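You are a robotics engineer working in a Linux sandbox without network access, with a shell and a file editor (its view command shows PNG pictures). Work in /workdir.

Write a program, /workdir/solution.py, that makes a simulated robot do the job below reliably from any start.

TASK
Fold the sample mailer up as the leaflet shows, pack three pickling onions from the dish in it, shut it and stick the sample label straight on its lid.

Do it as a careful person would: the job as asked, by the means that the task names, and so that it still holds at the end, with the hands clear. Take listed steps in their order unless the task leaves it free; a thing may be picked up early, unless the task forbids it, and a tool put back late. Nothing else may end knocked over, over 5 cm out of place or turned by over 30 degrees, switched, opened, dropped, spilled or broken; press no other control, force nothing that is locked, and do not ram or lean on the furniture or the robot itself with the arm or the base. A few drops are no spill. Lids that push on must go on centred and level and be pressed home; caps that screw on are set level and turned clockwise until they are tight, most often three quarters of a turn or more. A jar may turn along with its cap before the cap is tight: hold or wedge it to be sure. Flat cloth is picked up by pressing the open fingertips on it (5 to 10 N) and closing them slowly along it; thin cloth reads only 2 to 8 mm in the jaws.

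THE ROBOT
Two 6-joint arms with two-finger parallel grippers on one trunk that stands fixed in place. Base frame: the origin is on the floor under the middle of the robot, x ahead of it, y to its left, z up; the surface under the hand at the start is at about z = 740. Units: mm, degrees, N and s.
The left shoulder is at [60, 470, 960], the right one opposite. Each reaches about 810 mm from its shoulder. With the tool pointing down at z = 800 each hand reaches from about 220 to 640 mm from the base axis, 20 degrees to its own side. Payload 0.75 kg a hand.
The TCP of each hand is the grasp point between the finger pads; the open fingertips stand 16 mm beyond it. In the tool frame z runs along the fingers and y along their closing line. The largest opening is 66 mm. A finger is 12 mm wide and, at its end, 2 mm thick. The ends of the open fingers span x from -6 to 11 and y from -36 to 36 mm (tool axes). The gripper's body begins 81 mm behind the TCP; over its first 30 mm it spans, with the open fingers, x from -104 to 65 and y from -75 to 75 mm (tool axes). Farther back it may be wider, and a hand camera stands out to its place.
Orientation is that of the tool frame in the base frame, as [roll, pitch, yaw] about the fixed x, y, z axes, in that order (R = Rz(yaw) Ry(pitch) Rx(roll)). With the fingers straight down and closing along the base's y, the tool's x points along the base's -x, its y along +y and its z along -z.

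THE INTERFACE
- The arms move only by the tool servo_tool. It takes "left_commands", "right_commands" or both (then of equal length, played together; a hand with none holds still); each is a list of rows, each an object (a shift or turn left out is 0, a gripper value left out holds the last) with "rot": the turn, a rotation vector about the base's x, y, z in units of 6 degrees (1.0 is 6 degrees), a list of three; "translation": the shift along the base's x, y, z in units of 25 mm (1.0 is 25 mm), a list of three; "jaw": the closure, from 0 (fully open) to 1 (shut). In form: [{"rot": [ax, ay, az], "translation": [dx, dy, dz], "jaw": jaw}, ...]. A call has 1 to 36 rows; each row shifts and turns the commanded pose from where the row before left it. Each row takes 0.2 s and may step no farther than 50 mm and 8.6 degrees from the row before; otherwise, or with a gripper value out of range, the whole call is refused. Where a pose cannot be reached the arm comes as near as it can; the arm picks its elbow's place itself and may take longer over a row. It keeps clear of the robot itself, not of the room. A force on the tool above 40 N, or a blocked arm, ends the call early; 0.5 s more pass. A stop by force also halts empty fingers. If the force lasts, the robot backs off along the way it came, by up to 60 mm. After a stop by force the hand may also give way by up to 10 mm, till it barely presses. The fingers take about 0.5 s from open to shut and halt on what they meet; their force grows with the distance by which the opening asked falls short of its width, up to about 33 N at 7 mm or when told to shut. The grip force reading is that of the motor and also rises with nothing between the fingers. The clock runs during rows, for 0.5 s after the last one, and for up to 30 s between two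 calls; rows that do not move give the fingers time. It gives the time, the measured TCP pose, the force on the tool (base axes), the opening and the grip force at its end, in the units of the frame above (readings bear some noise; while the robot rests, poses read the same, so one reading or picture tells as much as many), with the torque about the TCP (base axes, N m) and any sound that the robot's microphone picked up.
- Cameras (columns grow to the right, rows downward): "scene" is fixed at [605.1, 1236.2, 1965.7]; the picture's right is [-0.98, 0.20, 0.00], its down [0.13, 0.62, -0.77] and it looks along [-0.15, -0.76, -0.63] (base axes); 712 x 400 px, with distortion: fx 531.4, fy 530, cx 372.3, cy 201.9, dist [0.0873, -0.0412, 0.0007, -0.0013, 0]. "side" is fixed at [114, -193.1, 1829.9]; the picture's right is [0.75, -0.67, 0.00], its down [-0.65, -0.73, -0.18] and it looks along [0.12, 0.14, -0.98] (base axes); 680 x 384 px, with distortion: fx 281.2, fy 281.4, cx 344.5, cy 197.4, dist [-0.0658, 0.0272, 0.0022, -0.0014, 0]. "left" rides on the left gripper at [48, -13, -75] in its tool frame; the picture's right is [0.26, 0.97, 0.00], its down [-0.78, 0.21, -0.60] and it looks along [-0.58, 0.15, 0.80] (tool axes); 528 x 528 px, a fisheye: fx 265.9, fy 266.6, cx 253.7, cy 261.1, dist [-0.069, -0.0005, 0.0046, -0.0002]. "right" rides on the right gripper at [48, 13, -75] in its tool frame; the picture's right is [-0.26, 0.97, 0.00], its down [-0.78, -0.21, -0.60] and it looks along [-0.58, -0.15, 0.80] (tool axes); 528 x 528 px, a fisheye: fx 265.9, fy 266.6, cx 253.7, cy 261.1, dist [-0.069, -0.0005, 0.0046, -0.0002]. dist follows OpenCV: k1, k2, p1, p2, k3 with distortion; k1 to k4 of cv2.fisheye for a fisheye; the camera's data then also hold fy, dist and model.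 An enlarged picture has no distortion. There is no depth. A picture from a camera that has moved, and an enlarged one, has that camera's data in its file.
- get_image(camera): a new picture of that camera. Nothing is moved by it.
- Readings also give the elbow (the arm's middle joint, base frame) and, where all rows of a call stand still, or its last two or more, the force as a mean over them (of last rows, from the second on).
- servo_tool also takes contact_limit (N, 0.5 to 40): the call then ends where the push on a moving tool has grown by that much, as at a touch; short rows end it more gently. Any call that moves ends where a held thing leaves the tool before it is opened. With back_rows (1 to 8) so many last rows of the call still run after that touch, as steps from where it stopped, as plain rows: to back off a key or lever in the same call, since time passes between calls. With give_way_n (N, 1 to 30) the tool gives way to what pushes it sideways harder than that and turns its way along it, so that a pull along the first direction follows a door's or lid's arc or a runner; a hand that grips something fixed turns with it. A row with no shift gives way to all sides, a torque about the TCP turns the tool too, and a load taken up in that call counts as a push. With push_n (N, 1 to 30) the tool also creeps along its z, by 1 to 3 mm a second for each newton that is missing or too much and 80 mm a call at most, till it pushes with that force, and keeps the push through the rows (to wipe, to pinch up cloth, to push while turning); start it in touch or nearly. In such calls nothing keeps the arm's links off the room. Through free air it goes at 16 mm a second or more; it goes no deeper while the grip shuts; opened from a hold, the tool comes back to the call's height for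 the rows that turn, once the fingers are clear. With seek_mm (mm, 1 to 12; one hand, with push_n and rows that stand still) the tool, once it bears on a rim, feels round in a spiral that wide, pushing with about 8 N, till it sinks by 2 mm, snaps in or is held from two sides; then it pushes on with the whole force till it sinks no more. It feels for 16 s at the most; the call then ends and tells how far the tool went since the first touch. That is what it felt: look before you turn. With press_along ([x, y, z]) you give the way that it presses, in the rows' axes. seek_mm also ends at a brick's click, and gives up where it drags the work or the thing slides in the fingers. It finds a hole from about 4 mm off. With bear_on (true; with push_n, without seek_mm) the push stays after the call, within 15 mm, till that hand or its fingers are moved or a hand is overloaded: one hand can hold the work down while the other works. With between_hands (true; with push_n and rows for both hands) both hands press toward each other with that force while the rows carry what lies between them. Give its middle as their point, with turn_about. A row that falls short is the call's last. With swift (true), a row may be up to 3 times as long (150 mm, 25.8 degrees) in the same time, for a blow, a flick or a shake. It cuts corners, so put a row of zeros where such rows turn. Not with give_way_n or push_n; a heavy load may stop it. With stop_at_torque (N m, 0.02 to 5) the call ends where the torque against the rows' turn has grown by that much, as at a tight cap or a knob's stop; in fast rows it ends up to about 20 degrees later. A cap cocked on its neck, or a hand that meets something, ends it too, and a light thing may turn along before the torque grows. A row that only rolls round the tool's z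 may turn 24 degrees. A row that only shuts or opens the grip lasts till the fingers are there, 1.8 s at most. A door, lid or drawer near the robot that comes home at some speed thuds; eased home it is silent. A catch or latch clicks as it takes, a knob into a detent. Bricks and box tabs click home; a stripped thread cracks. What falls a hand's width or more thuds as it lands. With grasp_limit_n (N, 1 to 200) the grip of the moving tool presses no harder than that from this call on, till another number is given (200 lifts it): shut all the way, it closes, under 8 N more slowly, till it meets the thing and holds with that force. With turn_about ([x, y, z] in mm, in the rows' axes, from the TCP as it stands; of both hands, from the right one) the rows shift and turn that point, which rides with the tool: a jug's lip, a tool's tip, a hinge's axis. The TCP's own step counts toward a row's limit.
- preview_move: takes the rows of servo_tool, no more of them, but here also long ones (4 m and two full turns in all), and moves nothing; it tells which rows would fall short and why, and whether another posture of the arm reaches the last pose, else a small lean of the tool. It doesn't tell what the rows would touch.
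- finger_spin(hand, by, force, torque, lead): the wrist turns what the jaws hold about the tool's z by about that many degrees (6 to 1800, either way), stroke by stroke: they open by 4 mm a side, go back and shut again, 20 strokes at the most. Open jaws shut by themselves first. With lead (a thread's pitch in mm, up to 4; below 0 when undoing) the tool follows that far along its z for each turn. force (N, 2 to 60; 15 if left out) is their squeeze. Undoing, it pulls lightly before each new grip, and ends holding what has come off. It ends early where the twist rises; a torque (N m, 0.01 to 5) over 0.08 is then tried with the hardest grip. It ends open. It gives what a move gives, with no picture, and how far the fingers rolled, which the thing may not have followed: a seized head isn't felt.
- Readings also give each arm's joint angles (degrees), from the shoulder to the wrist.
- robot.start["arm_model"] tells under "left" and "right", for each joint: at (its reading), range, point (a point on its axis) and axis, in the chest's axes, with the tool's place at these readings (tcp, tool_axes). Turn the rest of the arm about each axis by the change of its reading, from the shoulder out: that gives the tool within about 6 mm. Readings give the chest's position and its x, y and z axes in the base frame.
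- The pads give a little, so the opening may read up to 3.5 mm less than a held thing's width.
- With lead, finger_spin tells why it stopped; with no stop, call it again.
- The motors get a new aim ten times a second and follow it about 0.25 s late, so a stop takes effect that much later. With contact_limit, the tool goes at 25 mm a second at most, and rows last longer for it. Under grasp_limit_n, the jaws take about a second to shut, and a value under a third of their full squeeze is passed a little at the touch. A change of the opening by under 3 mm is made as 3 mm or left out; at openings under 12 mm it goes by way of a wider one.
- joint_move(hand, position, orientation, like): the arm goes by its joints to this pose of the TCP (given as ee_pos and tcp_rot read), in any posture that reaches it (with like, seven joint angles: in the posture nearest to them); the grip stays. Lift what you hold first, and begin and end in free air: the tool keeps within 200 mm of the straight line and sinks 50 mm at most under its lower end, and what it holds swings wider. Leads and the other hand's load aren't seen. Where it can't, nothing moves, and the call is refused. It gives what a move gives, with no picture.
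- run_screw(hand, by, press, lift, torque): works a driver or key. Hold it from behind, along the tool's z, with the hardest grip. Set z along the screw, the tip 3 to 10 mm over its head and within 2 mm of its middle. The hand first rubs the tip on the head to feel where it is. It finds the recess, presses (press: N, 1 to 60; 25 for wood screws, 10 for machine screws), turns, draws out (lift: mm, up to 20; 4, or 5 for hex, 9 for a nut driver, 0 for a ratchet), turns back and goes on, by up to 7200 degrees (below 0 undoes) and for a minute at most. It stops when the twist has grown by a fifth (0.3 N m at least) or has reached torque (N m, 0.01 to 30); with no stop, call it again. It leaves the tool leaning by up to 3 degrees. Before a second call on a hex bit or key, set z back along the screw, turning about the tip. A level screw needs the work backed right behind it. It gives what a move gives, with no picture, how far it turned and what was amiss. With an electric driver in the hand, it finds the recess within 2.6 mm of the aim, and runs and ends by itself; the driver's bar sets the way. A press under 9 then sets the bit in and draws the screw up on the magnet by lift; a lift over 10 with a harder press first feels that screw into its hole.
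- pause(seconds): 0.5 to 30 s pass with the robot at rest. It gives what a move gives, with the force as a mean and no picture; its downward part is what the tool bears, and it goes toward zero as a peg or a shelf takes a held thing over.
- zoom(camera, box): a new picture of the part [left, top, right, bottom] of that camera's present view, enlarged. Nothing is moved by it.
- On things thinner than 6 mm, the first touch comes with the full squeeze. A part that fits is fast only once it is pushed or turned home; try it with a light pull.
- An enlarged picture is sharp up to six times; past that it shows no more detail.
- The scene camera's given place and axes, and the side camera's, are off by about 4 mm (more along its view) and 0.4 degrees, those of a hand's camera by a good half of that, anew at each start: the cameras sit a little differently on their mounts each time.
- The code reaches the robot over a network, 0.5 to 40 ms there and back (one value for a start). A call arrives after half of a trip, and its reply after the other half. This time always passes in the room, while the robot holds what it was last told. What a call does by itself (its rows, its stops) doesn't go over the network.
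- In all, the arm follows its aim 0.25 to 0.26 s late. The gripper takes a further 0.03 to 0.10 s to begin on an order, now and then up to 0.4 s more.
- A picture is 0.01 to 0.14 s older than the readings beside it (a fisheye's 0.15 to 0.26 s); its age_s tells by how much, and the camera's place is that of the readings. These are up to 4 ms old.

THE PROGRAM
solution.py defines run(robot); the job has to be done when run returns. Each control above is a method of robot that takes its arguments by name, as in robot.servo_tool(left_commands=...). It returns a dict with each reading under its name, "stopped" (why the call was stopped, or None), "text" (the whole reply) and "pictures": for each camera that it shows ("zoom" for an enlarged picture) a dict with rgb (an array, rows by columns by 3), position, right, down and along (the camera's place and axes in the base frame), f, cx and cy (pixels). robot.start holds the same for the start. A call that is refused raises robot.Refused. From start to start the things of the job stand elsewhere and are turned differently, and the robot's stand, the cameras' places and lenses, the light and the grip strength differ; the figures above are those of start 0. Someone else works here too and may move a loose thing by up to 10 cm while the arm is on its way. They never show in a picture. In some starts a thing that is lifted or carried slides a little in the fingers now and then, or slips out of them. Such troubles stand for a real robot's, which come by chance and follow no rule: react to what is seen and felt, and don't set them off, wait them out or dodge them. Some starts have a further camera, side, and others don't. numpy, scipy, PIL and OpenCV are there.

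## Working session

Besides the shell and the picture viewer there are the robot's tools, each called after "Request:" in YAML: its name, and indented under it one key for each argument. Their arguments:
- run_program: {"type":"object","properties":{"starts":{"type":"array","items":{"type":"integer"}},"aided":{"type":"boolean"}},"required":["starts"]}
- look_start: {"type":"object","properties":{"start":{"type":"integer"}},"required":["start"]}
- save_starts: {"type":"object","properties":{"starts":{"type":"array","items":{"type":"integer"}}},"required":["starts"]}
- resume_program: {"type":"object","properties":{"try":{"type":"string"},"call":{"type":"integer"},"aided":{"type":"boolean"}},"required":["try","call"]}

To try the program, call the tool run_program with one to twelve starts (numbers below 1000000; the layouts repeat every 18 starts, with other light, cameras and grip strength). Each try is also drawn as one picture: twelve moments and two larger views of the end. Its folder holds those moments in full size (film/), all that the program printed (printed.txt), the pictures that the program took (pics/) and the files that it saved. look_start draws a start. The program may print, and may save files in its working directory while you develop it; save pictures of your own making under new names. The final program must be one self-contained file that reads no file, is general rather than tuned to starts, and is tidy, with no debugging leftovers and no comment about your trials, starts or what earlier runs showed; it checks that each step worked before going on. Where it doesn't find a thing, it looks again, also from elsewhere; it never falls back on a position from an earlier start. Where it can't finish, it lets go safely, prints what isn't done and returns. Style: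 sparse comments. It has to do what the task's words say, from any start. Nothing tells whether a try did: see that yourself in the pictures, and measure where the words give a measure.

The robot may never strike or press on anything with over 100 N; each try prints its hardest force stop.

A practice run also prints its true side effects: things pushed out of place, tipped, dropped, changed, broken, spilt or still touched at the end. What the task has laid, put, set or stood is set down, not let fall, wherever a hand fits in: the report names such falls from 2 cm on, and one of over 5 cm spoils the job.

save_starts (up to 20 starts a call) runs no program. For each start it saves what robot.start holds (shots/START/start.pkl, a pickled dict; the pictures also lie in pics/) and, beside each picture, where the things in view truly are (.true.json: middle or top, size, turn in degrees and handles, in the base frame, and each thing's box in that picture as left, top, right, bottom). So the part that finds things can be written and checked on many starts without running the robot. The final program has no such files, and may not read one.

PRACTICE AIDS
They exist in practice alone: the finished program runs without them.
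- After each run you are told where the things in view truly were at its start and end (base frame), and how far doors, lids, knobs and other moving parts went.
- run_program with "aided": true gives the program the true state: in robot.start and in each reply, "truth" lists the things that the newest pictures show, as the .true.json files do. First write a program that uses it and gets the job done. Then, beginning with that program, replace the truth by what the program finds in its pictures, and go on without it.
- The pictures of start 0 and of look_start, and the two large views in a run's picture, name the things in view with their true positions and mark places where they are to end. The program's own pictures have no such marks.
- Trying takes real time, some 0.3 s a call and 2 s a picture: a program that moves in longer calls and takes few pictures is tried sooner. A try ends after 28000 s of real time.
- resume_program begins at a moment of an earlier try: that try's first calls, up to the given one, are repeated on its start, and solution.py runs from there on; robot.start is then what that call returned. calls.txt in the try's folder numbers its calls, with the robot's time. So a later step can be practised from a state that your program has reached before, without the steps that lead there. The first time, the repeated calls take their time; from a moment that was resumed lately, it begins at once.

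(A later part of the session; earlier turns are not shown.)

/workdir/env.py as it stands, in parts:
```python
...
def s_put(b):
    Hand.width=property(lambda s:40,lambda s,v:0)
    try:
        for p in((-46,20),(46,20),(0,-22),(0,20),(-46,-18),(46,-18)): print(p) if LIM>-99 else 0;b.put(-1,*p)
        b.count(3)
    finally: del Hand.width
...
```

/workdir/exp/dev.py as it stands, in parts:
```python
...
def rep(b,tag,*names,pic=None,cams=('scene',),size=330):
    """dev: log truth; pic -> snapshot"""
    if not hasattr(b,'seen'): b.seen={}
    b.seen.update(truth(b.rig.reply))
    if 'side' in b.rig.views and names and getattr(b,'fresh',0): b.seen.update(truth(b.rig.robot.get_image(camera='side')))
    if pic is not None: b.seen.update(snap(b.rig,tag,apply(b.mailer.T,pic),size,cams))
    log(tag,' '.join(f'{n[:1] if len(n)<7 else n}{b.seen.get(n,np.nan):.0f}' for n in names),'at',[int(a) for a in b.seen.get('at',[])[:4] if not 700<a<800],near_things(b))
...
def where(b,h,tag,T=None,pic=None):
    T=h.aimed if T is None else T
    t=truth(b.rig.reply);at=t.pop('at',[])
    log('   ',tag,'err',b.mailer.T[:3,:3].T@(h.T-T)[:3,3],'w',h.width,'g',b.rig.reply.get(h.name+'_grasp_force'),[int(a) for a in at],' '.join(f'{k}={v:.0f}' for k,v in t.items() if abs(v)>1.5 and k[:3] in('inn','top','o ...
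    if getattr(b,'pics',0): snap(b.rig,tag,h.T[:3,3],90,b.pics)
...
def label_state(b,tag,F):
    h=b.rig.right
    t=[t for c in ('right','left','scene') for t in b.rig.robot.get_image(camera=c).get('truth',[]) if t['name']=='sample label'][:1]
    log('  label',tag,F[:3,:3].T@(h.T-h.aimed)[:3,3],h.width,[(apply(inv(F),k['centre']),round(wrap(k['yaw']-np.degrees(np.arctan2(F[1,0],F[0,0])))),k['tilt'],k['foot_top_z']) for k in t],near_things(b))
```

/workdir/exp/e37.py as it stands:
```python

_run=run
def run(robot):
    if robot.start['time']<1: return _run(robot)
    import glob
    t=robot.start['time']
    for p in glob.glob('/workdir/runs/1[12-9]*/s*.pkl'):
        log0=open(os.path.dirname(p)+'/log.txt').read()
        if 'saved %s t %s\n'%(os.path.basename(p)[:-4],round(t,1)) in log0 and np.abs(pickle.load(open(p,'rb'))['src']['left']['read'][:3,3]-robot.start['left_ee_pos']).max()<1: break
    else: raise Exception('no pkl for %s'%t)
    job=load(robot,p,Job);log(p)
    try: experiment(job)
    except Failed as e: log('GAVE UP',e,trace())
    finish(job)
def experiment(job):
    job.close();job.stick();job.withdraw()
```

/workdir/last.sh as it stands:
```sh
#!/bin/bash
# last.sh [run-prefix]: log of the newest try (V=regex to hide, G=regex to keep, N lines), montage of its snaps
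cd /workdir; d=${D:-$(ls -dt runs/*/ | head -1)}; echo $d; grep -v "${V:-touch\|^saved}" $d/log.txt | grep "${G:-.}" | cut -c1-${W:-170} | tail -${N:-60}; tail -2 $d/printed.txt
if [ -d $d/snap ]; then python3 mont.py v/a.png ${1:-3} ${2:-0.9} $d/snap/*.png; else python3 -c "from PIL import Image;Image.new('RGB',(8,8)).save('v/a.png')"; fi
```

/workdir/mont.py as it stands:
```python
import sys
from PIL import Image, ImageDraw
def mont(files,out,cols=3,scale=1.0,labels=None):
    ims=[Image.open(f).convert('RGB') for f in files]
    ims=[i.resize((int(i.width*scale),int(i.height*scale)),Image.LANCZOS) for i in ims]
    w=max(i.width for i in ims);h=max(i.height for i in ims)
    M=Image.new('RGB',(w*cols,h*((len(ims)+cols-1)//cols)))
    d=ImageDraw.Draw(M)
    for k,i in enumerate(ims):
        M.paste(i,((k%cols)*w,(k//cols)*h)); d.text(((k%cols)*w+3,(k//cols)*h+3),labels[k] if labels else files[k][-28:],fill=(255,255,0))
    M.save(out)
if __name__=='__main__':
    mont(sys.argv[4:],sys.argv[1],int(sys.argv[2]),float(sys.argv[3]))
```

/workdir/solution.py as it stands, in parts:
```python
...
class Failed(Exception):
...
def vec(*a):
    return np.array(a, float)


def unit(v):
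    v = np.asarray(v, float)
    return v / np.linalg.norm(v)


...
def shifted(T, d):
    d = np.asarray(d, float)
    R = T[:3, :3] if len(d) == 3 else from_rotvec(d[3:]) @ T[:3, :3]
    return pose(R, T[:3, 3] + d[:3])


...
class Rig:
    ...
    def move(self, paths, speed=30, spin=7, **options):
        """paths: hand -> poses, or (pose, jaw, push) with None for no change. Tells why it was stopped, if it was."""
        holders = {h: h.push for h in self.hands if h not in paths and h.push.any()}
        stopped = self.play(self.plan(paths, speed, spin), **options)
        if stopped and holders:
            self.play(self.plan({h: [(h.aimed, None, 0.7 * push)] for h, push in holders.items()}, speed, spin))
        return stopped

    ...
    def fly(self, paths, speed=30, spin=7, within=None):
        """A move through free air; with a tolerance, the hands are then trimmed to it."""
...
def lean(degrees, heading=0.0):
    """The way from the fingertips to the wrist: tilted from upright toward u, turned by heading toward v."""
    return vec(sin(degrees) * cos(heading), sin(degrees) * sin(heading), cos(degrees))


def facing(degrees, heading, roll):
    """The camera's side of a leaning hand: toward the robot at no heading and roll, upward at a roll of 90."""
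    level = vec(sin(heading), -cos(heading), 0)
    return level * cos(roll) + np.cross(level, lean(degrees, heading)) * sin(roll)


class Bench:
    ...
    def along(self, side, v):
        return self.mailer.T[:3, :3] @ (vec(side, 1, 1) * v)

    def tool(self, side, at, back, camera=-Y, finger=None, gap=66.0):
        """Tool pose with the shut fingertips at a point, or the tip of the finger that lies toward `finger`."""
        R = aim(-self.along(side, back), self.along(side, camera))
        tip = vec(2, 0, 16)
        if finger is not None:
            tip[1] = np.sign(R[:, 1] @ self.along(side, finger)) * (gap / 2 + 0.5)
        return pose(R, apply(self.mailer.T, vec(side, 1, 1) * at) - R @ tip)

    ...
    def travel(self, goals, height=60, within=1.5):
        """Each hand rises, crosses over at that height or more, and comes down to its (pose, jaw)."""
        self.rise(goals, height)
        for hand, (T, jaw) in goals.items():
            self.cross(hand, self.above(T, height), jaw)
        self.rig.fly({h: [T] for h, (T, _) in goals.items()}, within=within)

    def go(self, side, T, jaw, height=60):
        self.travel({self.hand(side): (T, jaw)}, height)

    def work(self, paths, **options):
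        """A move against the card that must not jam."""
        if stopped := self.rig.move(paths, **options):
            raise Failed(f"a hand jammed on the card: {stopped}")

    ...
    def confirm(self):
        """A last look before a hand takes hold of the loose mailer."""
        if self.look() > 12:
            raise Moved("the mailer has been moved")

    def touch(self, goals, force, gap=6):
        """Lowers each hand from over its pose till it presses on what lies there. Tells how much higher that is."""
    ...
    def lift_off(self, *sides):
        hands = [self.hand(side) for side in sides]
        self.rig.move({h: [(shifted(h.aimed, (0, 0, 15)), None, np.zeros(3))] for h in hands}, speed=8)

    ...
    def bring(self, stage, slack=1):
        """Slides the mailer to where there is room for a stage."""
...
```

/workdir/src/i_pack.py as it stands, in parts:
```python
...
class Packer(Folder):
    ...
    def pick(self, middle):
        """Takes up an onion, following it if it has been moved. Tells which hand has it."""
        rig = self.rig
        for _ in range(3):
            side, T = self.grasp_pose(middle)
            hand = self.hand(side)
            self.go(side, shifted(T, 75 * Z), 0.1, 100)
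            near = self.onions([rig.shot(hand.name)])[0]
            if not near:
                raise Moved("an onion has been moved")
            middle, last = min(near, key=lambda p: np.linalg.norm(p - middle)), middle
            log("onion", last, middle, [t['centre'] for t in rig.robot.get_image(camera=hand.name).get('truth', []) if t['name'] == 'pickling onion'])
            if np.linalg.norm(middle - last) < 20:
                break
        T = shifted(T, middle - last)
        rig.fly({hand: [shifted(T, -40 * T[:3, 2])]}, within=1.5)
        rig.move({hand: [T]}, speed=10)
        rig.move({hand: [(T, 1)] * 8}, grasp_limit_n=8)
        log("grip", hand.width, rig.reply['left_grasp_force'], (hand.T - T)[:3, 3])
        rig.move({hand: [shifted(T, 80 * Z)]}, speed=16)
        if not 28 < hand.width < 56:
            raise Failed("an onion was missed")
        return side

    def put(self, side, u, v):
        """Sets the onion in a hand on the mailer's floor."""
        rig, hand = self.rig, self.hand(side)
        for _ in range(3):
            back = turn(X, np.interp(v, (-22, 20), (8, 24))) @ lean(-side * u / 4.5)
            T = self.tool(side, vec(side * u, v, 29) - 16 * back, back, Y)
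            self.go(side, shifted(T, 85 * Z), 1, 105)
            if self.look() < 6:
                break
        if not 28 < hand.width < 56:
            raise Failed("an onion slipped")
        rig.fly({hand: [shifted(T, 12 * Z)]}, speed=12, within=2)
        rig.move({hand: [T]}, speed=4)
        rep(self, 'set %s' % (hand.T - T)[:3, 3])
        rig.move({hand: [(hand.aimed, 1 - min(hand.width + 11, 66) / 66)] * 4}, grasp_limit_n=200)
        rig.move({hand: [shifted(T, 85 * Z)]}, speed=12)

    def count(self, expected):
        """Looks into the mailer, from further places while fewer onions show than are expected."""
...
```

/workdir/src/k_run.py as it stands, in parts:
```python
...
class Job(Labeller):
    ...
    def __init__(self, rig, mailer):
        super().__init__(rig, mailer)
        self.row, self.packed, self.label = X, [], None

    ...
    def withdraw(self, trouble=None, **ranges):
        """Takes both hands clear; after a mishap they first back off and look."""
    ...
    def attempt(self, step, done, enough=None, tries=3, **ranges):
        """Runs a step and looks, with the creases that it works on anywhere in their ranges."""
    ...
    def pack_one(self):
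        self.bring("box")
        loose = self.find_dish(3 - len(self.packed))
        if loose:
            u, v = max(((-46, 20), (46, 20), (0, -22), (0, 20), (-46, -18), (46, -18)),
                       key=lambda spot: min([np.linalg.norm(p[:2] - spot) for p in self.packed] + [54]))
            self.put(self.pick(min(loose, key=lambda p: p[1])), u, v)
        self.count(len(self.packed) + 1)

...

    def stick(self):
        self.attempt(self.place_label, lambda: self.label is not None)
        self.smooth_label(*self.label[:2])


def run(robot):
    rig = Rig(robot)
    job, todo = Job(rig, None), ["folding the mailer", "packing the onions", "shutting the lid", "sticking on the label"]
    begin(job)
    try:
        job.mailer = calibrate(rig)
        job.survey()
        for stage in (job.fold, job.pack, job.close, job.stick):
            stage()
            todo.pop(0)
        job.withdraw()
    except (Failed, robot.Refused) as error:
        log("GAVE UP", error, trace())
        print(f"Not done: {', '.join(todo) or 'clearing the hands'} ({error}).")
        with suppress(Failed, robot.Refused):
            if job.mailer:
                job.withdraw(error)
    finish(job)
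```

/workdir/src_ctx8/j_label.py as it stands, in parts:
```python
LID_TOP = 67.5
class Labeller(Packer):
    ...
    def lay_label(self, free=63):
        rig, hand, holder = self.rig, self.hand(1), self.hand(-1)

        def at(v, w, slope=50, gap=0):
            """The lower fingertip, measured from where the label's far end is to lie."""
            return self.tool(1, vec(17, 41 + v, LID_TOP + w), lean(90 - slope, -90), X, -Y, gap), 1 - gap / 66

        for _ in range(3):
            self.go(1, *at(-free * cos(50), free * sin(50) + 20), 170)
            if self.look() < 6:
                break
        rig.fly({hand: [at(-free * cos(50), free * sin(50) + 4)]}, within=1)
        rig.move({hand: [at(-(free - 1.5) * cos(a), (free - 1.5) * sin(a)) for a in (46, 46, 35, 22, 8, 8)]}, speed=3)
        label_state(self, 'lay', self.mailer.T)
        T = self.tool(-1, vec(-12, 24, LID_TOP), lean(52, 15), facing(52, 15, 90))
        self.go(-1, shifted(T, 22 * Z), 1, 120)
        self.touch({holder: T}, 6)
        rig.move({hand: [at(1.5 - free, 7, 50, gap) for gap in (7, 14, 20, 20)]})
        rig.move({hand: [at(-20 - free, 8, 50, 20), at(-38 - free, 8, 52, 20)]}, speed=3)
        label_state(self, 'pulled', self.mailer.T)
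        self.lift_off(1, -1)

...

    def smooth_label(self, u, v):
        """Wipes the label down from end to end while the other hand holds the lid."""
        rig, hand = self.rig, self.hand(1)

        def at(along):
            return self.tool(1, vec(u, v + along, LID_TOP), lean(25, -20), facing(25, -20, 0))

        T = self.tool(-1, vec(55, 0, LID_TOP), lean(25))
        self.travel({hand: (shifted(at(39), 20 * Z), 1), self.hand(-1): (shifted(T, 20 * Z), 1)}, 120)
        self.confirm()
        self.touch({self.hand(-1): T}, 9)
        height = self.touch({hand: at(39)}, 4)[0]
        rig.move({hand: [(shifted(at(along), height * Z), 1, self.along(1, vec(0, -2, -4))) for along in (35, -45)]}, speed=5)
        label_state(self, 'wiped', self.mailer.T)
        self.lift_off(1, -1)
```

Request:
resume_program:
  try: "119_start88"
  call: 750
  aided: true

```text
start 88: the program ran to its end; ended at 1179 s after 182 calls; force stops 0; side effects: none; picture: runs/121_start88/film.png
truly, at the start (base frame, mm): sample mailer middle [251.0, -28.0, 741.0], turned -77.0 degrees; pickling onion middle [300.0, 266.0, 763.0], turned 99.0 degrees; sample mailer inside top [255.0, -27.0, 743.0], turned -77.0 degrees; pickling onion middle [374.0, 282.0, 765.0], turned 99.0 degrees; pickling onion middle [450.0, 288.0, 764.0], turned 99.0 degrees; sample label middle [319.0, -439.0, 815.0], turned -66.0 degrees; dish middle [375.0, 277.0, 749.0], turned 99.0 degrees; sample mailer left lid wing middle [397.0, 121.0, 741.0], turned to 0.0 degrees (shut 90.0, open 0.0); sample mailer left back ear middle [308.0, 109.0, 741.0], turned to 0.0 degrees (shut 90.0, open 0.0); sample mailer back wall middle [338.0, -7.0, 741.0], turned to -0.0 degrees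 (shut 90.0, open 0.0); sample mailer left inner wall middle [204.0, 169.0, 741.0], turned to 0.0 degrees (shut 90.0, open 0.0); sample mailer left wall top middle [212.0, 134.0, 741.0], turned to 0.0 degrees (shut 90.0, open 0.0); sample mailer left outer wall middle [220.0, 99.0, 741.0], turned to -0.0 degrees (shut 90.0, open 0.0); sample mailer right outer wall middle [281.0, -155.0, 741.0], turned to -0.0 degrees (shut 90.0, open 0.0); sample mailer right back ear middle [364.0, -124.0, 741.0], turned to 0.0 degrees (shut 90.0, open 0.0); sample mailer front wall middle [165.0, -49.0, 741.0], turned to 0.0 degrees (shut 90.0, open 0.0)
truly, at the end (base frame, mm): sample mailer middle [381.0, -32.0, 741.0], turned -94.0 degrees; pickling onion middle [401.0, 21.0, 762.0], turned -3.0 degrees; pickling onion middle [410.0, -52.0, 763.0], turned -32.0 degrees; sample label middle [377.0, -49.0, 806.0], turned -94.0 degrees; dish middle [375.0, 277.0, 749.0], turned 99.0 degrees; sample mailer left wall top middle [387.0, 63.0, 807.0], turned to 88.1 degrees (shut 90.0, open 0.0); sample mailer right wall top middle [375.0, -127.0, 807.0], turned to 87.2 degrees (shut 90.0, open 0.0); label feeder middle [354.0, -424.0, 777.0], turned -66.0 degrees; sample mailer left outer wall middle [387.0, 66.0, 774.0], turned to 89.6 degrees (shut 90.0, open 0.0); sample mailer right outer wall middle [374.0, -130.0, 774.0], turned to 89.6 degrees (shut 90.0, open 0.0); sample mailer left inner wall middle [387.0, 59.0, 775.0], turned to 91.2 degrees (shut 90.0, open 0.0); sample mailer left lid wing middle [387.0, 54.0, 781.0], turned to 91.6 degrees (shut 90.0, open 0.0); sample mailer right inner wall middle [375.0, -123.0, 775.0], turned to 92.2 degrees (shut 90.0, open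 0.0); sample mailer right lid wing middle [376.0, -113.0, 781.0], turned to 103.1 degrees (shut 90.0, open 0.0); sample mailer lid middle [381.0, -32.0, 805.0], turned to 90.8 degrees (shut 90.0, open 0.0); sample mailer tuck flap middle [327.0, -28.0, 774.0], turned to 88.8 degrees (shut 90.0, open 0.0)
truly, parts that move: sample mailer left lid wing turns from 90 (shut) to 0 (open) degrees: 0 at the start, 0 to 172 on the way, 91.6 at the end; sample mailer left back ear turns from 90 (shut) to 0 (open) degrees: 0 at the start, 0 to 89.5 on the way, 89.5 at the end; sample mailer back wall turns from 90 (shut) to 0 (open) degrees: -0 at the start, -0 to 91.2 on the way, 91.2 at the end; sample mailer left inner wall turns from 90 (shut) to 0 (open) degrees: 0 at the start, 0 to 91.2 on the way, 91.2 at the end; sample mailer left wall top turns from 90 (shut) to 0 (open) degrees: 0 at the start, 0 to 88.2 on the way, 88.1 at the end; sample mailer left outer wall turns from 90 (shut) to 0 (open) degrees: -0 at the start, -0 to 89.6 on the way, 89.6 at the end; sample mailer right outer wall turns from 90 (shut) to 0 (open) degrees: -0 at the start, -0 to 89.6 on the way, 89.6 at the end; sample mailer right back ear turns from 90 (shut) to 0 (open) degrees: 0 at the start, 0 to 89.5 on the way, 89.5 at the end
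```

```bash
cd /workdir; V="touch\|^saved\|^    \|^bring\|^swept" N=60 W=190 ./last.sh 3 0.9
```

```text
runs/121_start88/
/workdir/runs/119_start88/s12.pkl
== 13 fold_flaps
look1 confirm [372 -36 -91] err [ 4.2 -0.9  0.5] sup 365 topR=75/87 topL=-0/88 backearL=84/90
squeezed 25.9 w0 w-1 t146 l-0 b90 at [372, -35, -91] 
left w0 w-1 t76 l-1 b90 at [373, -35, -91] 
look2 crease_lid [377 -36 -90] err [ 3.9 -1.2  0.6] sup 370 tuck=75/76~1 topR=75/87 topL=-0/88 backearL=84/90
squeezed 7.0 w0 w172 t76 l-1 b90 at [372, -34, -91] 
squeezed 7.5 w172 w172 t76 l-1 b90 at [377, -33, -92] 
left w92 w172 t76 l-1 b90 at [378, -33, -93] 
left w92 w104 t76 l-1 b90 at [378, -31, -92] 
look3 attempt [382 -32 -92] err [ 4.3 -1.5  0.2] sup 325 lid=-1/nan~3 tuck=75/nan~2 topR=75/87 innerR=-1/92 wingR=110/104~8 topL=-0/88 backearL=84/90 wingL=95/92~6
== 14 lower_lid
look4 confirm [383 -33 -92] err [ 5.1 -1.5  0.3] sup 367 topR=75/87 wingR=110/104 topL=-0/88
down l1 t113 b90 f89 w92 w104 at [379, -31, -92] 
arc 0 [-0.5 -1.3  0.2] l5 t115 b90 f89 w92 w103 at [385, -31, -92] 
arc 15 [2.7 4.  4.2] l14 t115 b91 f90 w92 w103 at [383, -33, -93] 
arc 30 [2.3 4.8 7.3] l27 t113 b91 f90 w92 w103 at [383, -33, -93] 
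arc 45 [1.  2.  7.2] l43 t113 b91 f90 w92 w103 at [383, -33, -93] 
arc 56 [-0.4 -1.1  0.4] l58 t112 b91 f90 w92 w103 at [383, -33, -93] 
arc 66 [-1.4 -1.8  1.1] l67 t105 b91 f90 w92 w103 at [384, -33, -93] 
arc 68 [0.1 3.1 4.3] l66 t105 b91 f90 w92 w103 at [384, -33, -93] 
arc 72 [0.5 4.7 5. ] l69 t104 b91 f90 w92 w103 at [382, -33, -93] 
arc 82 [0.5 4.  2.6] l81 t98 b91 f90 w92 w103 at [382, -33, -93] 
arc 91 [0.5 3.6 2.7] l90 t89 b91 f89 w92 w103 at [382, -33, -93] 
arc 95 [-0.6  4.6  6.7] l91 t88 b91 f89 w92 w103 at [383, -32, -93] 
look5 attempt [386 -33 -93] err [ 3.3 -0.7  0.2] sup 308 lid=90/nan~3 topR=75/87 innerR=-1/92 topL=-0/88 frontearL=82/90
== 15 place_label
label [ 325.3 -439.3   24. ] 0.8
label [ 325.2 -439.4   24. ] 0.8
  label curl [-1.1 -1.5 -0. ] 65.8 [(array([ 0.8,  2.3, 13. ]), -90, 0, [815.0, 841.0])] 
  label off [-0.9 -3.1  0.4] 0.3 [(array([46.1,  0.7, 93. ]), -91, 83, [863.0, 953.0])] 
look6 lay_label [387 -33 -93] err [ 3.6 -1.   0.3] sup 221 topR=76/87 innerR=-1/92 wingR=110/103 topL=-0/88 frontearL=82/90
  label lay [1.4 1.9 0.8] 0.3 [(array([17.1, -0.8, 82. ]), 0, 10, [808.0, 837.0])] 
  label pulled [2.6 1.5 0.3] 20.3 [(array([17.4, -6.8, 69. ]), 0, 7, [806.0, 813.0])] 
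look7 place_label [386 -33 -93] err [ 3.9 -0.9  0.2] sup 343 topR=76/87 innerR=-0/92 wingR=110/103 topL=-0/88 frontearL=82/90
on lid [18.5 -2.2  0. ] 1.0
look8 attempt [386 -33 -93] err [ 4.  -1.2  0.2] sup 356 topR=76/87 innerR=-0/92 frontearR=95/90 wingR=110/103 topL=-0/88 frontearL=82/90
look9 confirm [386 -34 -93] err [ 4.  -1.8  0.3] sup 200 topR=76/87 innerR=-0/92 wingR=110/103 topL=-0/88 frontearL=82/90
  label wiped [ 3.2 -1.1 -3.3] 0.0 [(array([16.6, -7.2, 66. ]), -1, 2, [804.0, 808.0])] hands 25
TIMES 236 cpu 9 {'servo_tool': (122, 197), 'zoom': (18, 8), 'get_image': (36, 22)}
END t 1178.5
  label end [1.3 0.1 0.1] 0.0 [(array([15.6, -8.2, 66. ]), -1, 2, [804.0, 808.0])] 
{'at': (382.0, -32.0, 741.0, -93.0, 0), 'tilt': 0, 'wingL': 91.6, 'topL': 88.1, 'wingR': 103.1, 'backearL': 89.5, 'outerL': 89.6, 'innerL': 91.2, 'topR': 87.2, 'tuck': 88.4, 'lid': 91.2, 'ba
```

View /workdir/runs/121_start88/film.png

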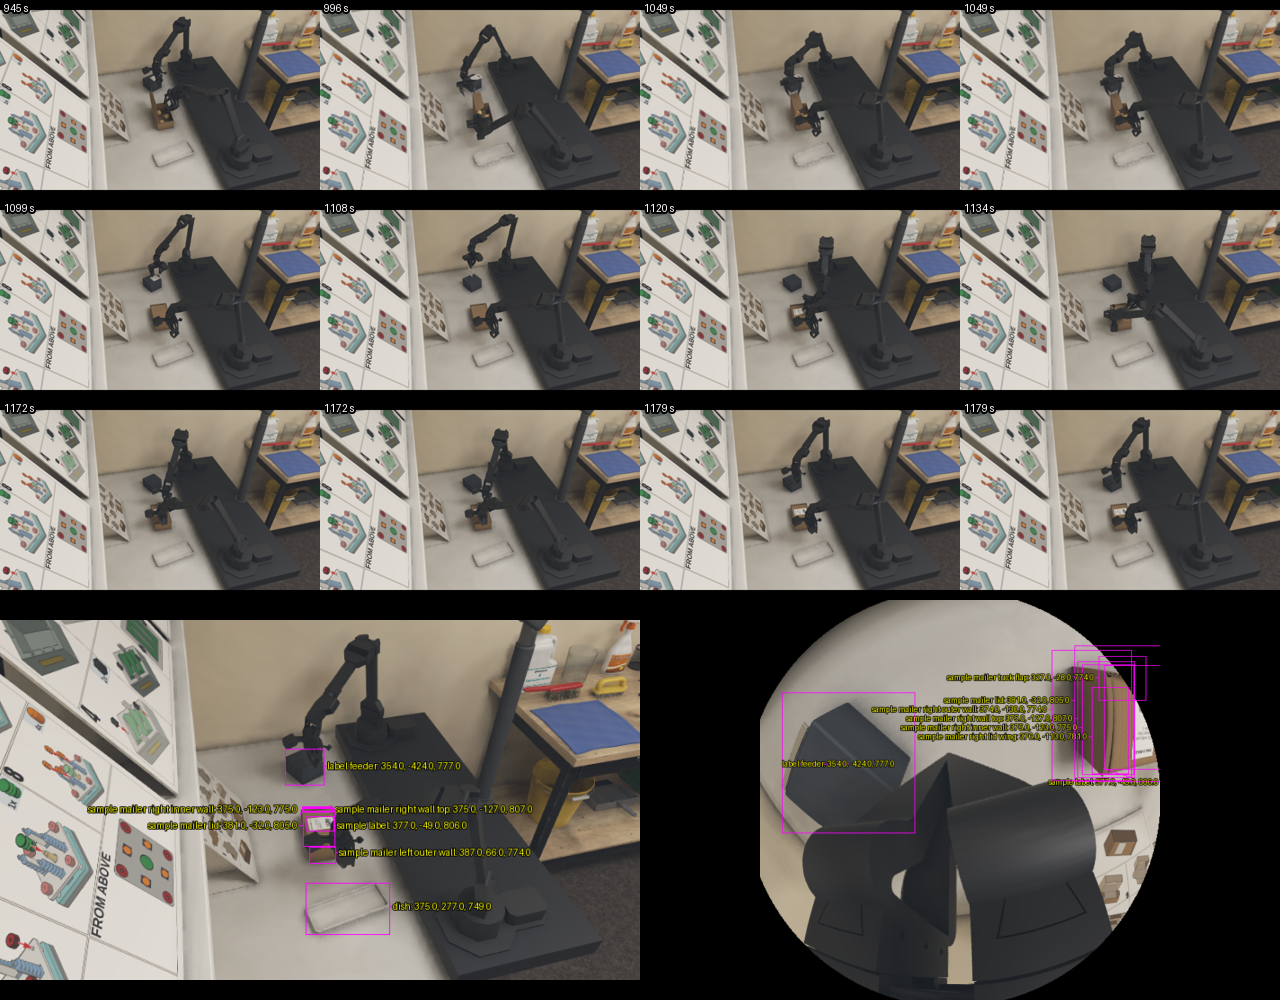

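```bash
cd /workdir && ls runs/121_start88/ runs/121_start88/film | head -40; ls runs/121_start88/pics | tail -12; grep "touch" runs/121_start88/log.txt | tail -8 | cut -c1-150
```

```text
runs/121_start88/:
calls.txt
film
film.png
log.txt
looks
pics
printed.txt
s13.pkl
s14.pkl
s15.pkl
snap
solution.py

runs/121_start88/film:
00_945s.png
01_996s.png
02_1049s.png
03_1049s.png
04_1099s.png
05_1108s.png
06_1120s.png
07_1134s.png
08_1172s.png
09_1172s.png
10_1179s.png
11_1179s.png
983_scene.json
983_scene.png
988_right.json
988_right.png
989_left.json
989_left.png
990_scene.json
990_scene.png
991_zoom.json
991_zoom.png
992_zoom.json
992_zoom.png
   touch right [ 5.3  1.6 -0.2 -0.3 -0.6] xy [ 2.1 -0.6] [-8.4 -0.7 22.9]
   touch press 3 [(array([ 4.2,  1. , -2.4]), np.float64(-0.4))]
   touch left [6.9 4.4 4.3] xy [ 0.9 -1.6] [-8.4  7.1  7.3]
   touch press 6 [(array([ 5.6, -5.9, 11. ]), np.float64(0.5))]
   touch left [ 4.8  1.9  0.2 -0.5 -0.7] xy [-0.4 -0.9] [0.3 1.6 6.4]
   touch press 9 [(array([-1.3, -1.2, 11.4]), np.float64(0.3))]
   touch right [6.4 1.3 1.5 1.3] xy [-0.7  1.8] [-1.6 -0.8  9.2]
   touch press 4 [(array([ 0.6,  0.6, 10.5]), np.float64(0.1))]
```

View /workdir/v/a.png

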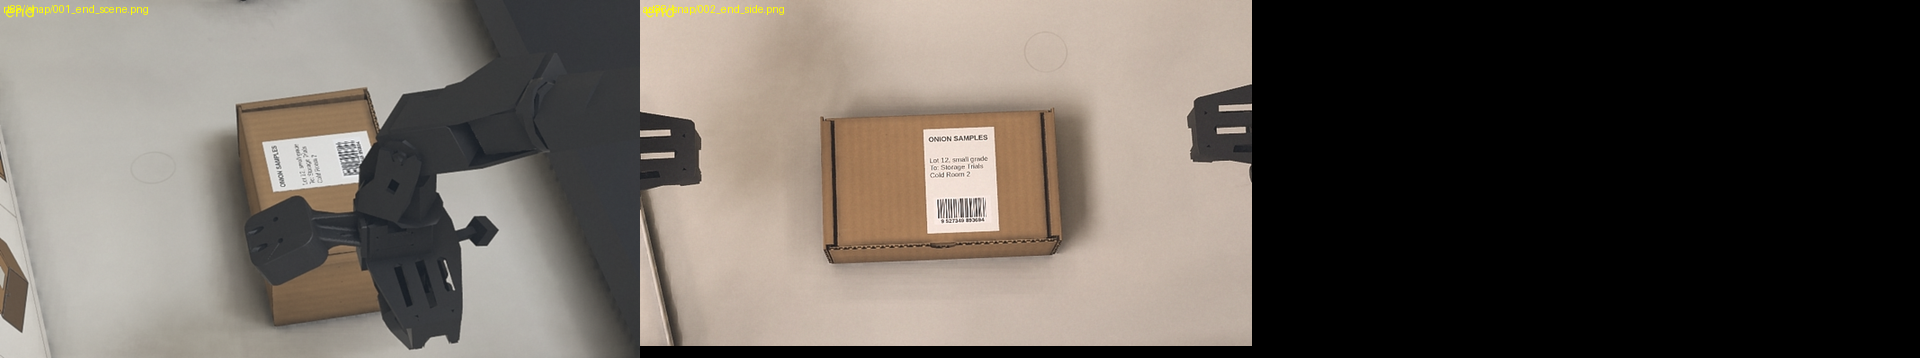

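```bash
cd /workdir && python3 - <<'E'
def sub(f,a,b):
    s=open(f).read();assert s.count(a)==1,(f,a,s.count(a));open(f,'w').write(s.replace(a,b))
f='src/j_label.py'
sub(f,'vec(17, 41 + v, LID_TOP + w)','vec(17, 44 + v, LID_TOP + w)')
sub(f,'lean(52, 15), facing(52, 15, 90))','lean(52, 15), facing(52, 15, 90))')
s=open(f).read()
a=s.index('    def smooth_label(')
s=s[:a]+'''    def smooth_label(self, u, v):
        """Wipes the label down, along its middle and its sides, while the other hand holds the lid."""
        rig, hand = self.rig, self.hand(1)

        def at(across, along):
            return self.tool(1, vec(u + across, v + along, LID_TOP), lean(25, -20), facing(25, -20, 0))

        T = self.tool(-1, vec(68, 0, LID_TOP), lean(25))
        self.travel({hand: (shifted(at(0, 40), 20 * Z), 1), self.hand(-1): (shifted(T, 20 * Z), 1)}, 120)
        self.confirm()
        self.touch({self.hand(-1): T}, 9)
        height = self.touch({hand: at(0, 40)}, 4)[0]
        stops = np.array([(0, 40), (0, 36), (0, -42), (18, -40), (18, 40), (-18, 40), (-18, -44)])
        for a, b in zip(stops, stops[1:]):
            self.work({hand: [(shifted(at(*b), height * Z), 1, self.along(1, vec(*2 * unit(b - a), -4)))]}, speed=5)
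        label_state(self, 'wiped', self.mailer.T)
        self.lift_off(1, -1)
'''
open(f,'w').write(s)
f='src/i_pack.py'
sub(f,'''Tells which hand has it."""''','''Tells which hand has it, and from where."""''')
sub(f,'''        if not 28 < hand.width < 56:
            raise Failed("an onion was missed")
        return side
''','''        if not self.has_onion(side):
            raise Failed("an onion was missed")
        return side, T

    def has_onion(self, side):
        return 28 < self.hand(side).width < 56

    def set_down(self, side, T):
        rig, hand = self.rig, self.hand(side)
        rig.fly({hand: [shifted(T, 12 * Z)]}, speed=12, within=2)
        rig.move({hand: [T]}, speed=4)
        rep(self, 'set %s' % (hand.T - T)[:3, 3])
        rig.move({hand: [(hand.aimed, 1 - min(hand.width + 11, 66) / 66)] * 4}, grasp_limit_n=200)
        rig.move({hand: [shifted(T, 85 * Z)]}, speed=12)
''')
sub(f,'''        if not 28 < hand.width < 56:
            raise Failed("an onion slipped")
        rig.fly({hand: [shifted(T, 12 * Z)]}, speed=12, within=2)
        rig.move({hand: [T]}, speed=4)
        rep(self, 'set %s' % (hand.T - T)[:3, 3])
        rig.move({hand: [(hand.aimed, 1 - min(hand.width + 11, 66) / 66)] * 4}, grasp_limit_n=200)
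        rig.move({hand: [shifted(T, 85 * Z)]}, speed=12)
''','''        if not self.has_onion(side):
            raise Failed("an onion slipped")
        self.set_down(side, T)
''')
sub(f,'''        """Sets the onion in a hand on the mailer's floor."""
        rig, hand = self.rig, self.hand(side)
''','''        """Sets the onion in a hand on the mailer's floor."""
''')
f='src/k_run.py'
sub(f,'''            self.put(self.pick(min(loose, key=lambda p: p[1])), u, v)
''','''            side, origin = self.pick(min(loose, key=lambda p: p[1]))
            try:
                self.put(side, u, v)
            except Failed:
                if self.has_onion(side):
                    self.go(side, shifted(origin, 80 * Z), 1, 105)
                    self.set_down(side, origin)
                raise
''')
sub(f,'''    def stick(self):
        self.attempt(self.place_label, lambda: self.label is not None)
        self.smooth_label(*self.label[:2])
''','''    def press_label(self):
        self.bring("shut", 1.5)
        self.smooth_label(*self.label[:2])
        self.smooth = True

    def stick(self):
        self.attempt(self.place_label, lambda: self.label is not None)
        self.attempt(self.press_label, lambda: self.smooth)
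''')
sub(f,'''self.row, self.packed, self.label = X, [], None''','''self.row, self.packed, self.label, self.smooth = X, [], None, False''')
sub(f,'''        job.withdraw()
    except''','''    except''')
sub(f,'''{', '.join(todo) or 'clearing the hands'}''','''{', '.join(todo)}''')
E
sed -i 's/b.put(-1,\*p)/b.put(-1,*p)/' env.py; ./mk.sh exp/dev.py exp/e37.py; LIM=10 python3 env.py mid lay put | cut -c1-200; python3 env.py corners lay; python3 -m pyflakes solution.py 2>/dev/null | head
```

```text
  ! work hands -0
lay 23/24
(-46, 20)
(46, 20)
(0, -22)
(0, 20)
(-46, -18)
(46, -18)
put 46/38
lay     13/21       13/24       24/23       25/26       13/23       13/26       24/25       25/28      
```

```bash
cd /workdir && sed -i 's/vec(68, 0, LID_TOP), lean(25))/vec(66, 0, LID_TOP), lean(34))/' src/j_label.py && ./mk.sh exp/dev.py exp/e37.py; LIM=25 python3 env.py mid lay | cut -c1-200;  python3 env.py corners lay
```

```text
  ! go>cross hands 22
  ! go hands 19
  !  hands 11
  !  r:platform 23
  ! work hands 14
lay 23/24
lay     13/21       13/24       24/23       25/26       13/23       13/26       24/25       25/28      
```

Request:
run_program:
  starts: [108,109,111,112,113,114,115,116,118,120,122,123]
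  aided: true

```text
start 108: the program ran to its end; ended at 518 s after 438 calls; force stops 1, the hardest at 40 N; side effects: none; picture: runs/122_start108/film.png
truly, at the start (base frame, mm): sample mailer middle [288.0, 24.0, 741.0], turned -59.0 degrees; pickling onion middle [442.0, 295.0, 763.0], turned -97.0 degrees; sample mailer inside top [292.0, 27.0, 743.0], turned -59.0 degrees; pickling onion middle [291.0, 313.0, 764.0], turned -97.0 degrees; pickling onion middle [366.0, 299.0, 765.0], turned -97.0 degrees; sample label middle [315.0, -438.0, 815.0], turned -63.0 degrees; sample mailer right outer wall middle [356.0, -88.0, 741.0], turned to -0.0 degrees (shut 90.0, open 0.0); sample mailer right wall top middle [374.0, -119.0, 741.0], turned to 0.0 degrees (shut 90.0, open 0.0); sample mailer right back ear middle [425.0, -33.0, 741.0], turned to 0.0 degrees (shut 90.0, open 0.0); sample mailer right front ear middle [275.0, -124.0, 741.0], turned to -0.0 degrees (shut 90.0, open 0.0); sample mailer right inner wall middle [392.0, -149.0, 741.0], turned to 0.0 degrees (shut 90.0, open 0.0); sample mailer back wall middle [365.0, 70.0, 741.0], turned to -0.0 degrees (shut 90.0, open 0.0); sample mailer front wall middle [212.0, -21.0, 741.0], turned to 0.0 degrees (shut 90.0, open 0.0); sample mailer left lid wing middle [382.0, 211.0, 741.0], turned to 0.0 degrees (shut 90.0, open 0.0); dish middle [366.0, 304.0, 749.0], turned -97.0 degrees; sample mailer left back ear middle [301.0, 172.0, 741.0], turned to 0.0 degrees (shut 90.0, open 0.0)
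truly, at the end (base frame, mm): sample mailer middle [378.0, -29.0, 741.0], turned -90.0 degrees; pickling onion middle [442.0, 295.0, 763.0], turned -97.0 degrees; sample mailer inside top [382.0, -29.0, 743.0], turned -90.0 degrees; pickling onion middle [291.0, 313.0, 764.0], turned -97.0 degrees; pickling onion middle [366.0, 299.0, 765.0], turned -97.0 degrees; sample label middle [315.0, -438.0, 815.0], turned -63.0 degrees; sample mailer right inner wall middle [379.0, -231.0, 742.0], turned to -0.0 degrees (shut 90.0, open 0.0); sample mailer left inner wall middle [377.0, 173.0, 742.0], turned to 0.1 degrees (shut 90.0, open 0.0); sample mailer right wall top middle [378.0, -196.0, 742.0], turned to 0.8 degrees (shut 90.0, open 0.0); dish middle [366.0, 304.0, 749.0], turned -97.0 degrees; sample mailer left wall top middle [377.0, 138.0, 742.0], turned to -0.1 degrees (shut 90.0, open 0.0); label feeder middle [349.0, -420.0, 777.0], turned -63.0 degrees; sample mailer left lid wing middle [457.0, 83.0, 859.0], turned to 0.2 degrees (shut 90.0, open 0.0); sample mailer right lid wing middle [458.0, -139.0, 859.0], turned to -0.8 degrees (shut 90.0, open 0.0); sample mailer right front ear middle [306.0, -148.0, 769.0], turned to -16.5 degrees (shut 90.0, open 0.0); sample mailer right outer wall middle [378.0, -160.0, 742.0], turned to 0.1 degrees (shut 90.0, open 0.0)
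truly, parts that move: sample mailer right outer wall turns from 90 (shut) to 0 (open) degrees: -0 at the start, -0.1 to 1.1 on the way, 0.1 at the end; sample mailer right wall top turns from 90 (shut) to 0 (open) degrees: 0 at the start, 0 to 1.1 on the way, 0.8 at the end; sample mailer right back ear turns from 90 (shut) to 0 (open) degrees: 0 at the start, -45.4 to 0 on the way, -22.2 at the end; sample mailer right front ear turns from 90 (shut) to 0 (open) degrees: -0 at the start, -37.5 to 19.1 on the way, -16.5 at the end; sample mailer right inner wall turns from 90 (shut) to 0 (open) degrees: 0 at the start, 0 to 0 on the way, -0 at the end; sample mailer back wall turns from 90 (shut) to 0 (open) degrees: -0 at the start, -0 to 103.2 on the way, 78.8 at the end; sample mailer front wall turns from 90 (shut) to 0 (open) degrees: 0 at the start, 0 to 150.9 on the way, 72.7 at the end; sample mailer left lid wing turns from 90 (shut) to 0 (open) degrees: 0 at the start, 0 to 0.2 on the way, 0.2 at the end
Not done: folding the mailer, packing the onions, shutting the lid, sticking on the label (it did not hold).

start 109: the program ran to its end; ended at 1441 s after 1208 calls; force stops 1, the hardest at 40 N; side effects: none; picture: runs/122_start109/film.png
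truly, at the start (base frame, mm): sample mailer middle [336.0, -58.0, 741.0], turned -59.0 degrees; pickling onion middle [351.0, 286.0, 763.0], turned 78.0 degrees; sample mailer inside top [339.0, -56.0, 743.0], turned -59.0 degrees; pickling onion middle [499.0, 254.0, 764.0], turned 78.0 degrees; pickling onion middle [426.0, 275.0, 765.0], turned 78.0 degrees; sample label middle [302.0, -378.0, 815.0], turned -74.0 degrees; dish middle [425.0, 270.0, 749.0], turned 78.0 degrees; sample mailer left lid wing middle [431.0, 128.0, 741.0], turned to 0.0 degrees (shut 90.0, open 0.0); sample mailer left back ear middle [350.0, 90.0, 741.0], turned to 0.0 degrees (shut 90.0, open 0.0); sample mailer front wall middle [259.0, -103.0, 741.0], turned to 0.0 degrees (shut 90.0, open 0.0); sample mailer left inner wall middle [233.0, 116.0, 741.0], turned to 0.0 degrees (shut 90.0, open 0.0); sample mailer left wall top middle [251.0, 85.0, 741.0], turned to 0.0 degrees (shut 90.0, open 0.0); sample mailer left outer wall middle [269.0, 55.0, 741.0], turned to -0.0 degrees (shut 90.0, open 0.0); sample mailer left front ear middle [199.0, 0.0, 741.0], turned to -0.0 degrees (shut 90.0, open 0.0); sample mailer lid middle [488.0, 32.0, 741.0], turned to -0.0 degrees (shut 90.0, open 0.0); sample mailer back wall middle [412.0, -12.0, 741.0], turned to -0.0 degrees (shut 90.0, open 0.0)
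truly, at the end (base frame, mm): sample mailer middle [389.0, -28.0, 741.0], turned -87.0 degrees; pickling onion middle [402.0, 28.0, 763.0], turned 3.0 degrees; sample mailer inside top [393.0, -27.0, 743.0], turned -87.0 degrees; pickling onion middle [417.0, -81.0, 764.0], turned 4.0 degrees; pickling onion middle [356.0, -28.0, 762.0], turned 4.0 degrees; sample label middle [398.0, -44.0, 806.0], turned -87.0 degrees; label feeder middle [337.0, -380.0, 777.0], turned -78.0 degrees; dish middle [427.0, 279.0, 749.0], turned 78.0 degrees; sample mailer left wall top middle [384.0, 67.0, 806.0], turned to 91.8 degrees (shut 90.0, open 0.0); sample mailer right wall top middle [395.0, -123.0, 806.0], turned to 92.5 degrees (shut 90.0, open 0.0); sample mailer left outer wall middle [384.0, 71.0, 774.0], turned to 89.6 degrees (shut 90.0, open 0.0); sample mailer left front ear middle [352.0, 65.0, 773.0], turned to 89.5 degrees (shut 90.0, open 0.0); sample mailer left inner wall middle [384.0, 64.0, 774.0], turned to 87.6 degrees (shut 90.0, open 0.0); sample mailer left lid wing middle [386.0, 58.0, 780.0], turned to 92.9 degrees (shut 90.0, open 0.0); sample mailer right outer wall middle [395.0, -126.0, 774.0], turned to 89.6 degrees (shut 90.0, open 0.0); sample mailer right inner wall middle [394.0, -119.0, 774.0], turned to 86.9 degrees (shut 90.0, open 0.0)
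truly, parts that move: sample mailer left lid wing turns from 90 (shut) to 0 (open) degrees: 0 at the start, -0.9 to 172 on the way, 92.9 at the end; sample mailer left back ear turns from 90 (shut) to 0 (open) degrees: 0 at the start, -45.9 to 166.3 on the way, 89.5 at the end; sample mailer front wall turns from 90 (shut) to 0 (open) degrees: 0 at the start, 0 to 154.8 on the way, 89.2 at the end; sample mailer left inner wall turns from 90 (shut) to 0 (open) degrees: 0 at the start, -0.2 to 109.3 on the way, 87.6 at the end; sample mailer left wall top turns from 90 (shut) to 0 (open) degrees: 0 at the start, -0.8 to 99.5 on the way, 91.8 at the end; sample mailer left outer wall turns from 90 (shut) to 0 (open) degrees: -0 at the start, -0.1 to 90.5 on the way, 89.6 at the end; sample mailer left front ear turns from 90 (shut) to 0 (open) degrees: -0 at the start, -57.2 to 158.8 on the way, 89.5 at the end; sample mailer lid turns from 90 (shut) to 0 (open) degrees: -0 at the start, -0.9 to 91.5 on the way, 91.2 at the end

start 111: the program ran to its end; ended at 829 s after 726 calls; force stops 0; side effects: none; picture: runs/122_start111/film.png
truly, at the start (base frame, mm): sample mailer middle [292.0, -5.0, 741.0], turned -128.0 degrees; pickling onion middle [365.0, 387.0, 763.0], turned 42.0 degrees; sample mailer inside top [295.0, -7.0, 743.0], turned -128.0 degrees; pickling onion middle [420.0, 334.0, 765.0], turned 42.0 degrees; pickling onion middle [467.0, 274.0, 764.0], turned 42.0 degrees; sample label middle [290.0, -420.0, 815.0], turned -82.0 degrees; sample mailer back wall middle [363.0, -59.0, 741.0], turned to -0.0 degrees (shut 90.0, open 0.0); sample mailer front wall middle [222.0, 50.0, 741.0], turned to 0.0 degrees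 (shut 90.0, open 0.0); sample mailer right outer wall middle [212.0, -108.0, 741.0], turned to -0.0 degrees (shut 90.0, open 0.0); dish middle [416.0, 330.0, 749.0], turned 42.0 degrees; sample mailer right back ear middle [288.0, -153.0, 741.0], turned to 0.0 degrees (shut 90.0, open 0.0); sample mailer right front ear middle [149.0, -46.0, 741.0], turned to -0.0 degrees (shut 90.0, open 0.0); sample mailer right wall top middle [190.0, -136.0, 741.0], turned to 0.0 degrees (shut 90.0, open 0.0); sample mailer left outer wall middle [373.0, 99.0, 741.0], turned to -0.0 degrees (shut 90.0, open 0.0); sample mailer left back ear middle [435.0, 36.0, 741.0], turned to 0.0 degrees (shut 90.0, open 0.0); sample mailer lid middle [432.0, -113.0, 741.0], turned to -0.0 degrees (shut 90.0, open 0.0)
truly, at the end (base frame, mm): sample mailer middle [378.0, -61.0, 741.0], turned -90.0 degrees; pickling onion middle [365.0, 387.0, 763.0], turned 42.0 degrees; sample mailer inside top [382.0, -61.0, 743.0], turned -90.0 degrees; pickling onion middle [420.0, 334.0, 765.0], turned 42.0 degrees; pickling onion middle [467.0, 274.0, 764.0], turned 42.0 degrees; sample label middle [290.0, -420.0, 815.0], turned -82.0 degrees; sample mailer left inner wall middle [378.0, 139.0, 754.0], turned to 0.9 degrees (shut 90.0, open 0.0); label feeder middle [327.0, -414.0, 777.0], turned -82.0 degrees; sample mailer right inner wall middle [378.0, -263.0, 742.0], turned to -0.1 degrees (shut 90.0, open 0.0); sample mailer left wall top middle [378.0, 106.0, 743.0], turned to 18.4 degrees (shut 90.0, open 0.0); sample mailer right wall top middle [378.0, -228.0, 742.0], turned to 0.1 degrees (shut 90.0, open 0.0); sample mailer left lid wing middle [458.0, 50.0, 859.0], turned to -0.1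 degrees (shut 90.0, open 0.0); sample mailer right lid wing middle [458.0, -172.0, 859.0], turned to -1.2 degrees (shut 90.0, open 0.0); sample mailer left outer wall middle [378.0, 70.0, 742.0], turned to 0.0 degrees (shut 90.0, open 0.0); sample mailer left front ear middle [338.0, 34.0, 778.0], turned to 89.7 degrees (shut 90.0, open 0.0); sample mailer right outer wall middle [378.0, -192.0, 742.0], turned to 0.2 degrees (shut 90.0, open 0.0)
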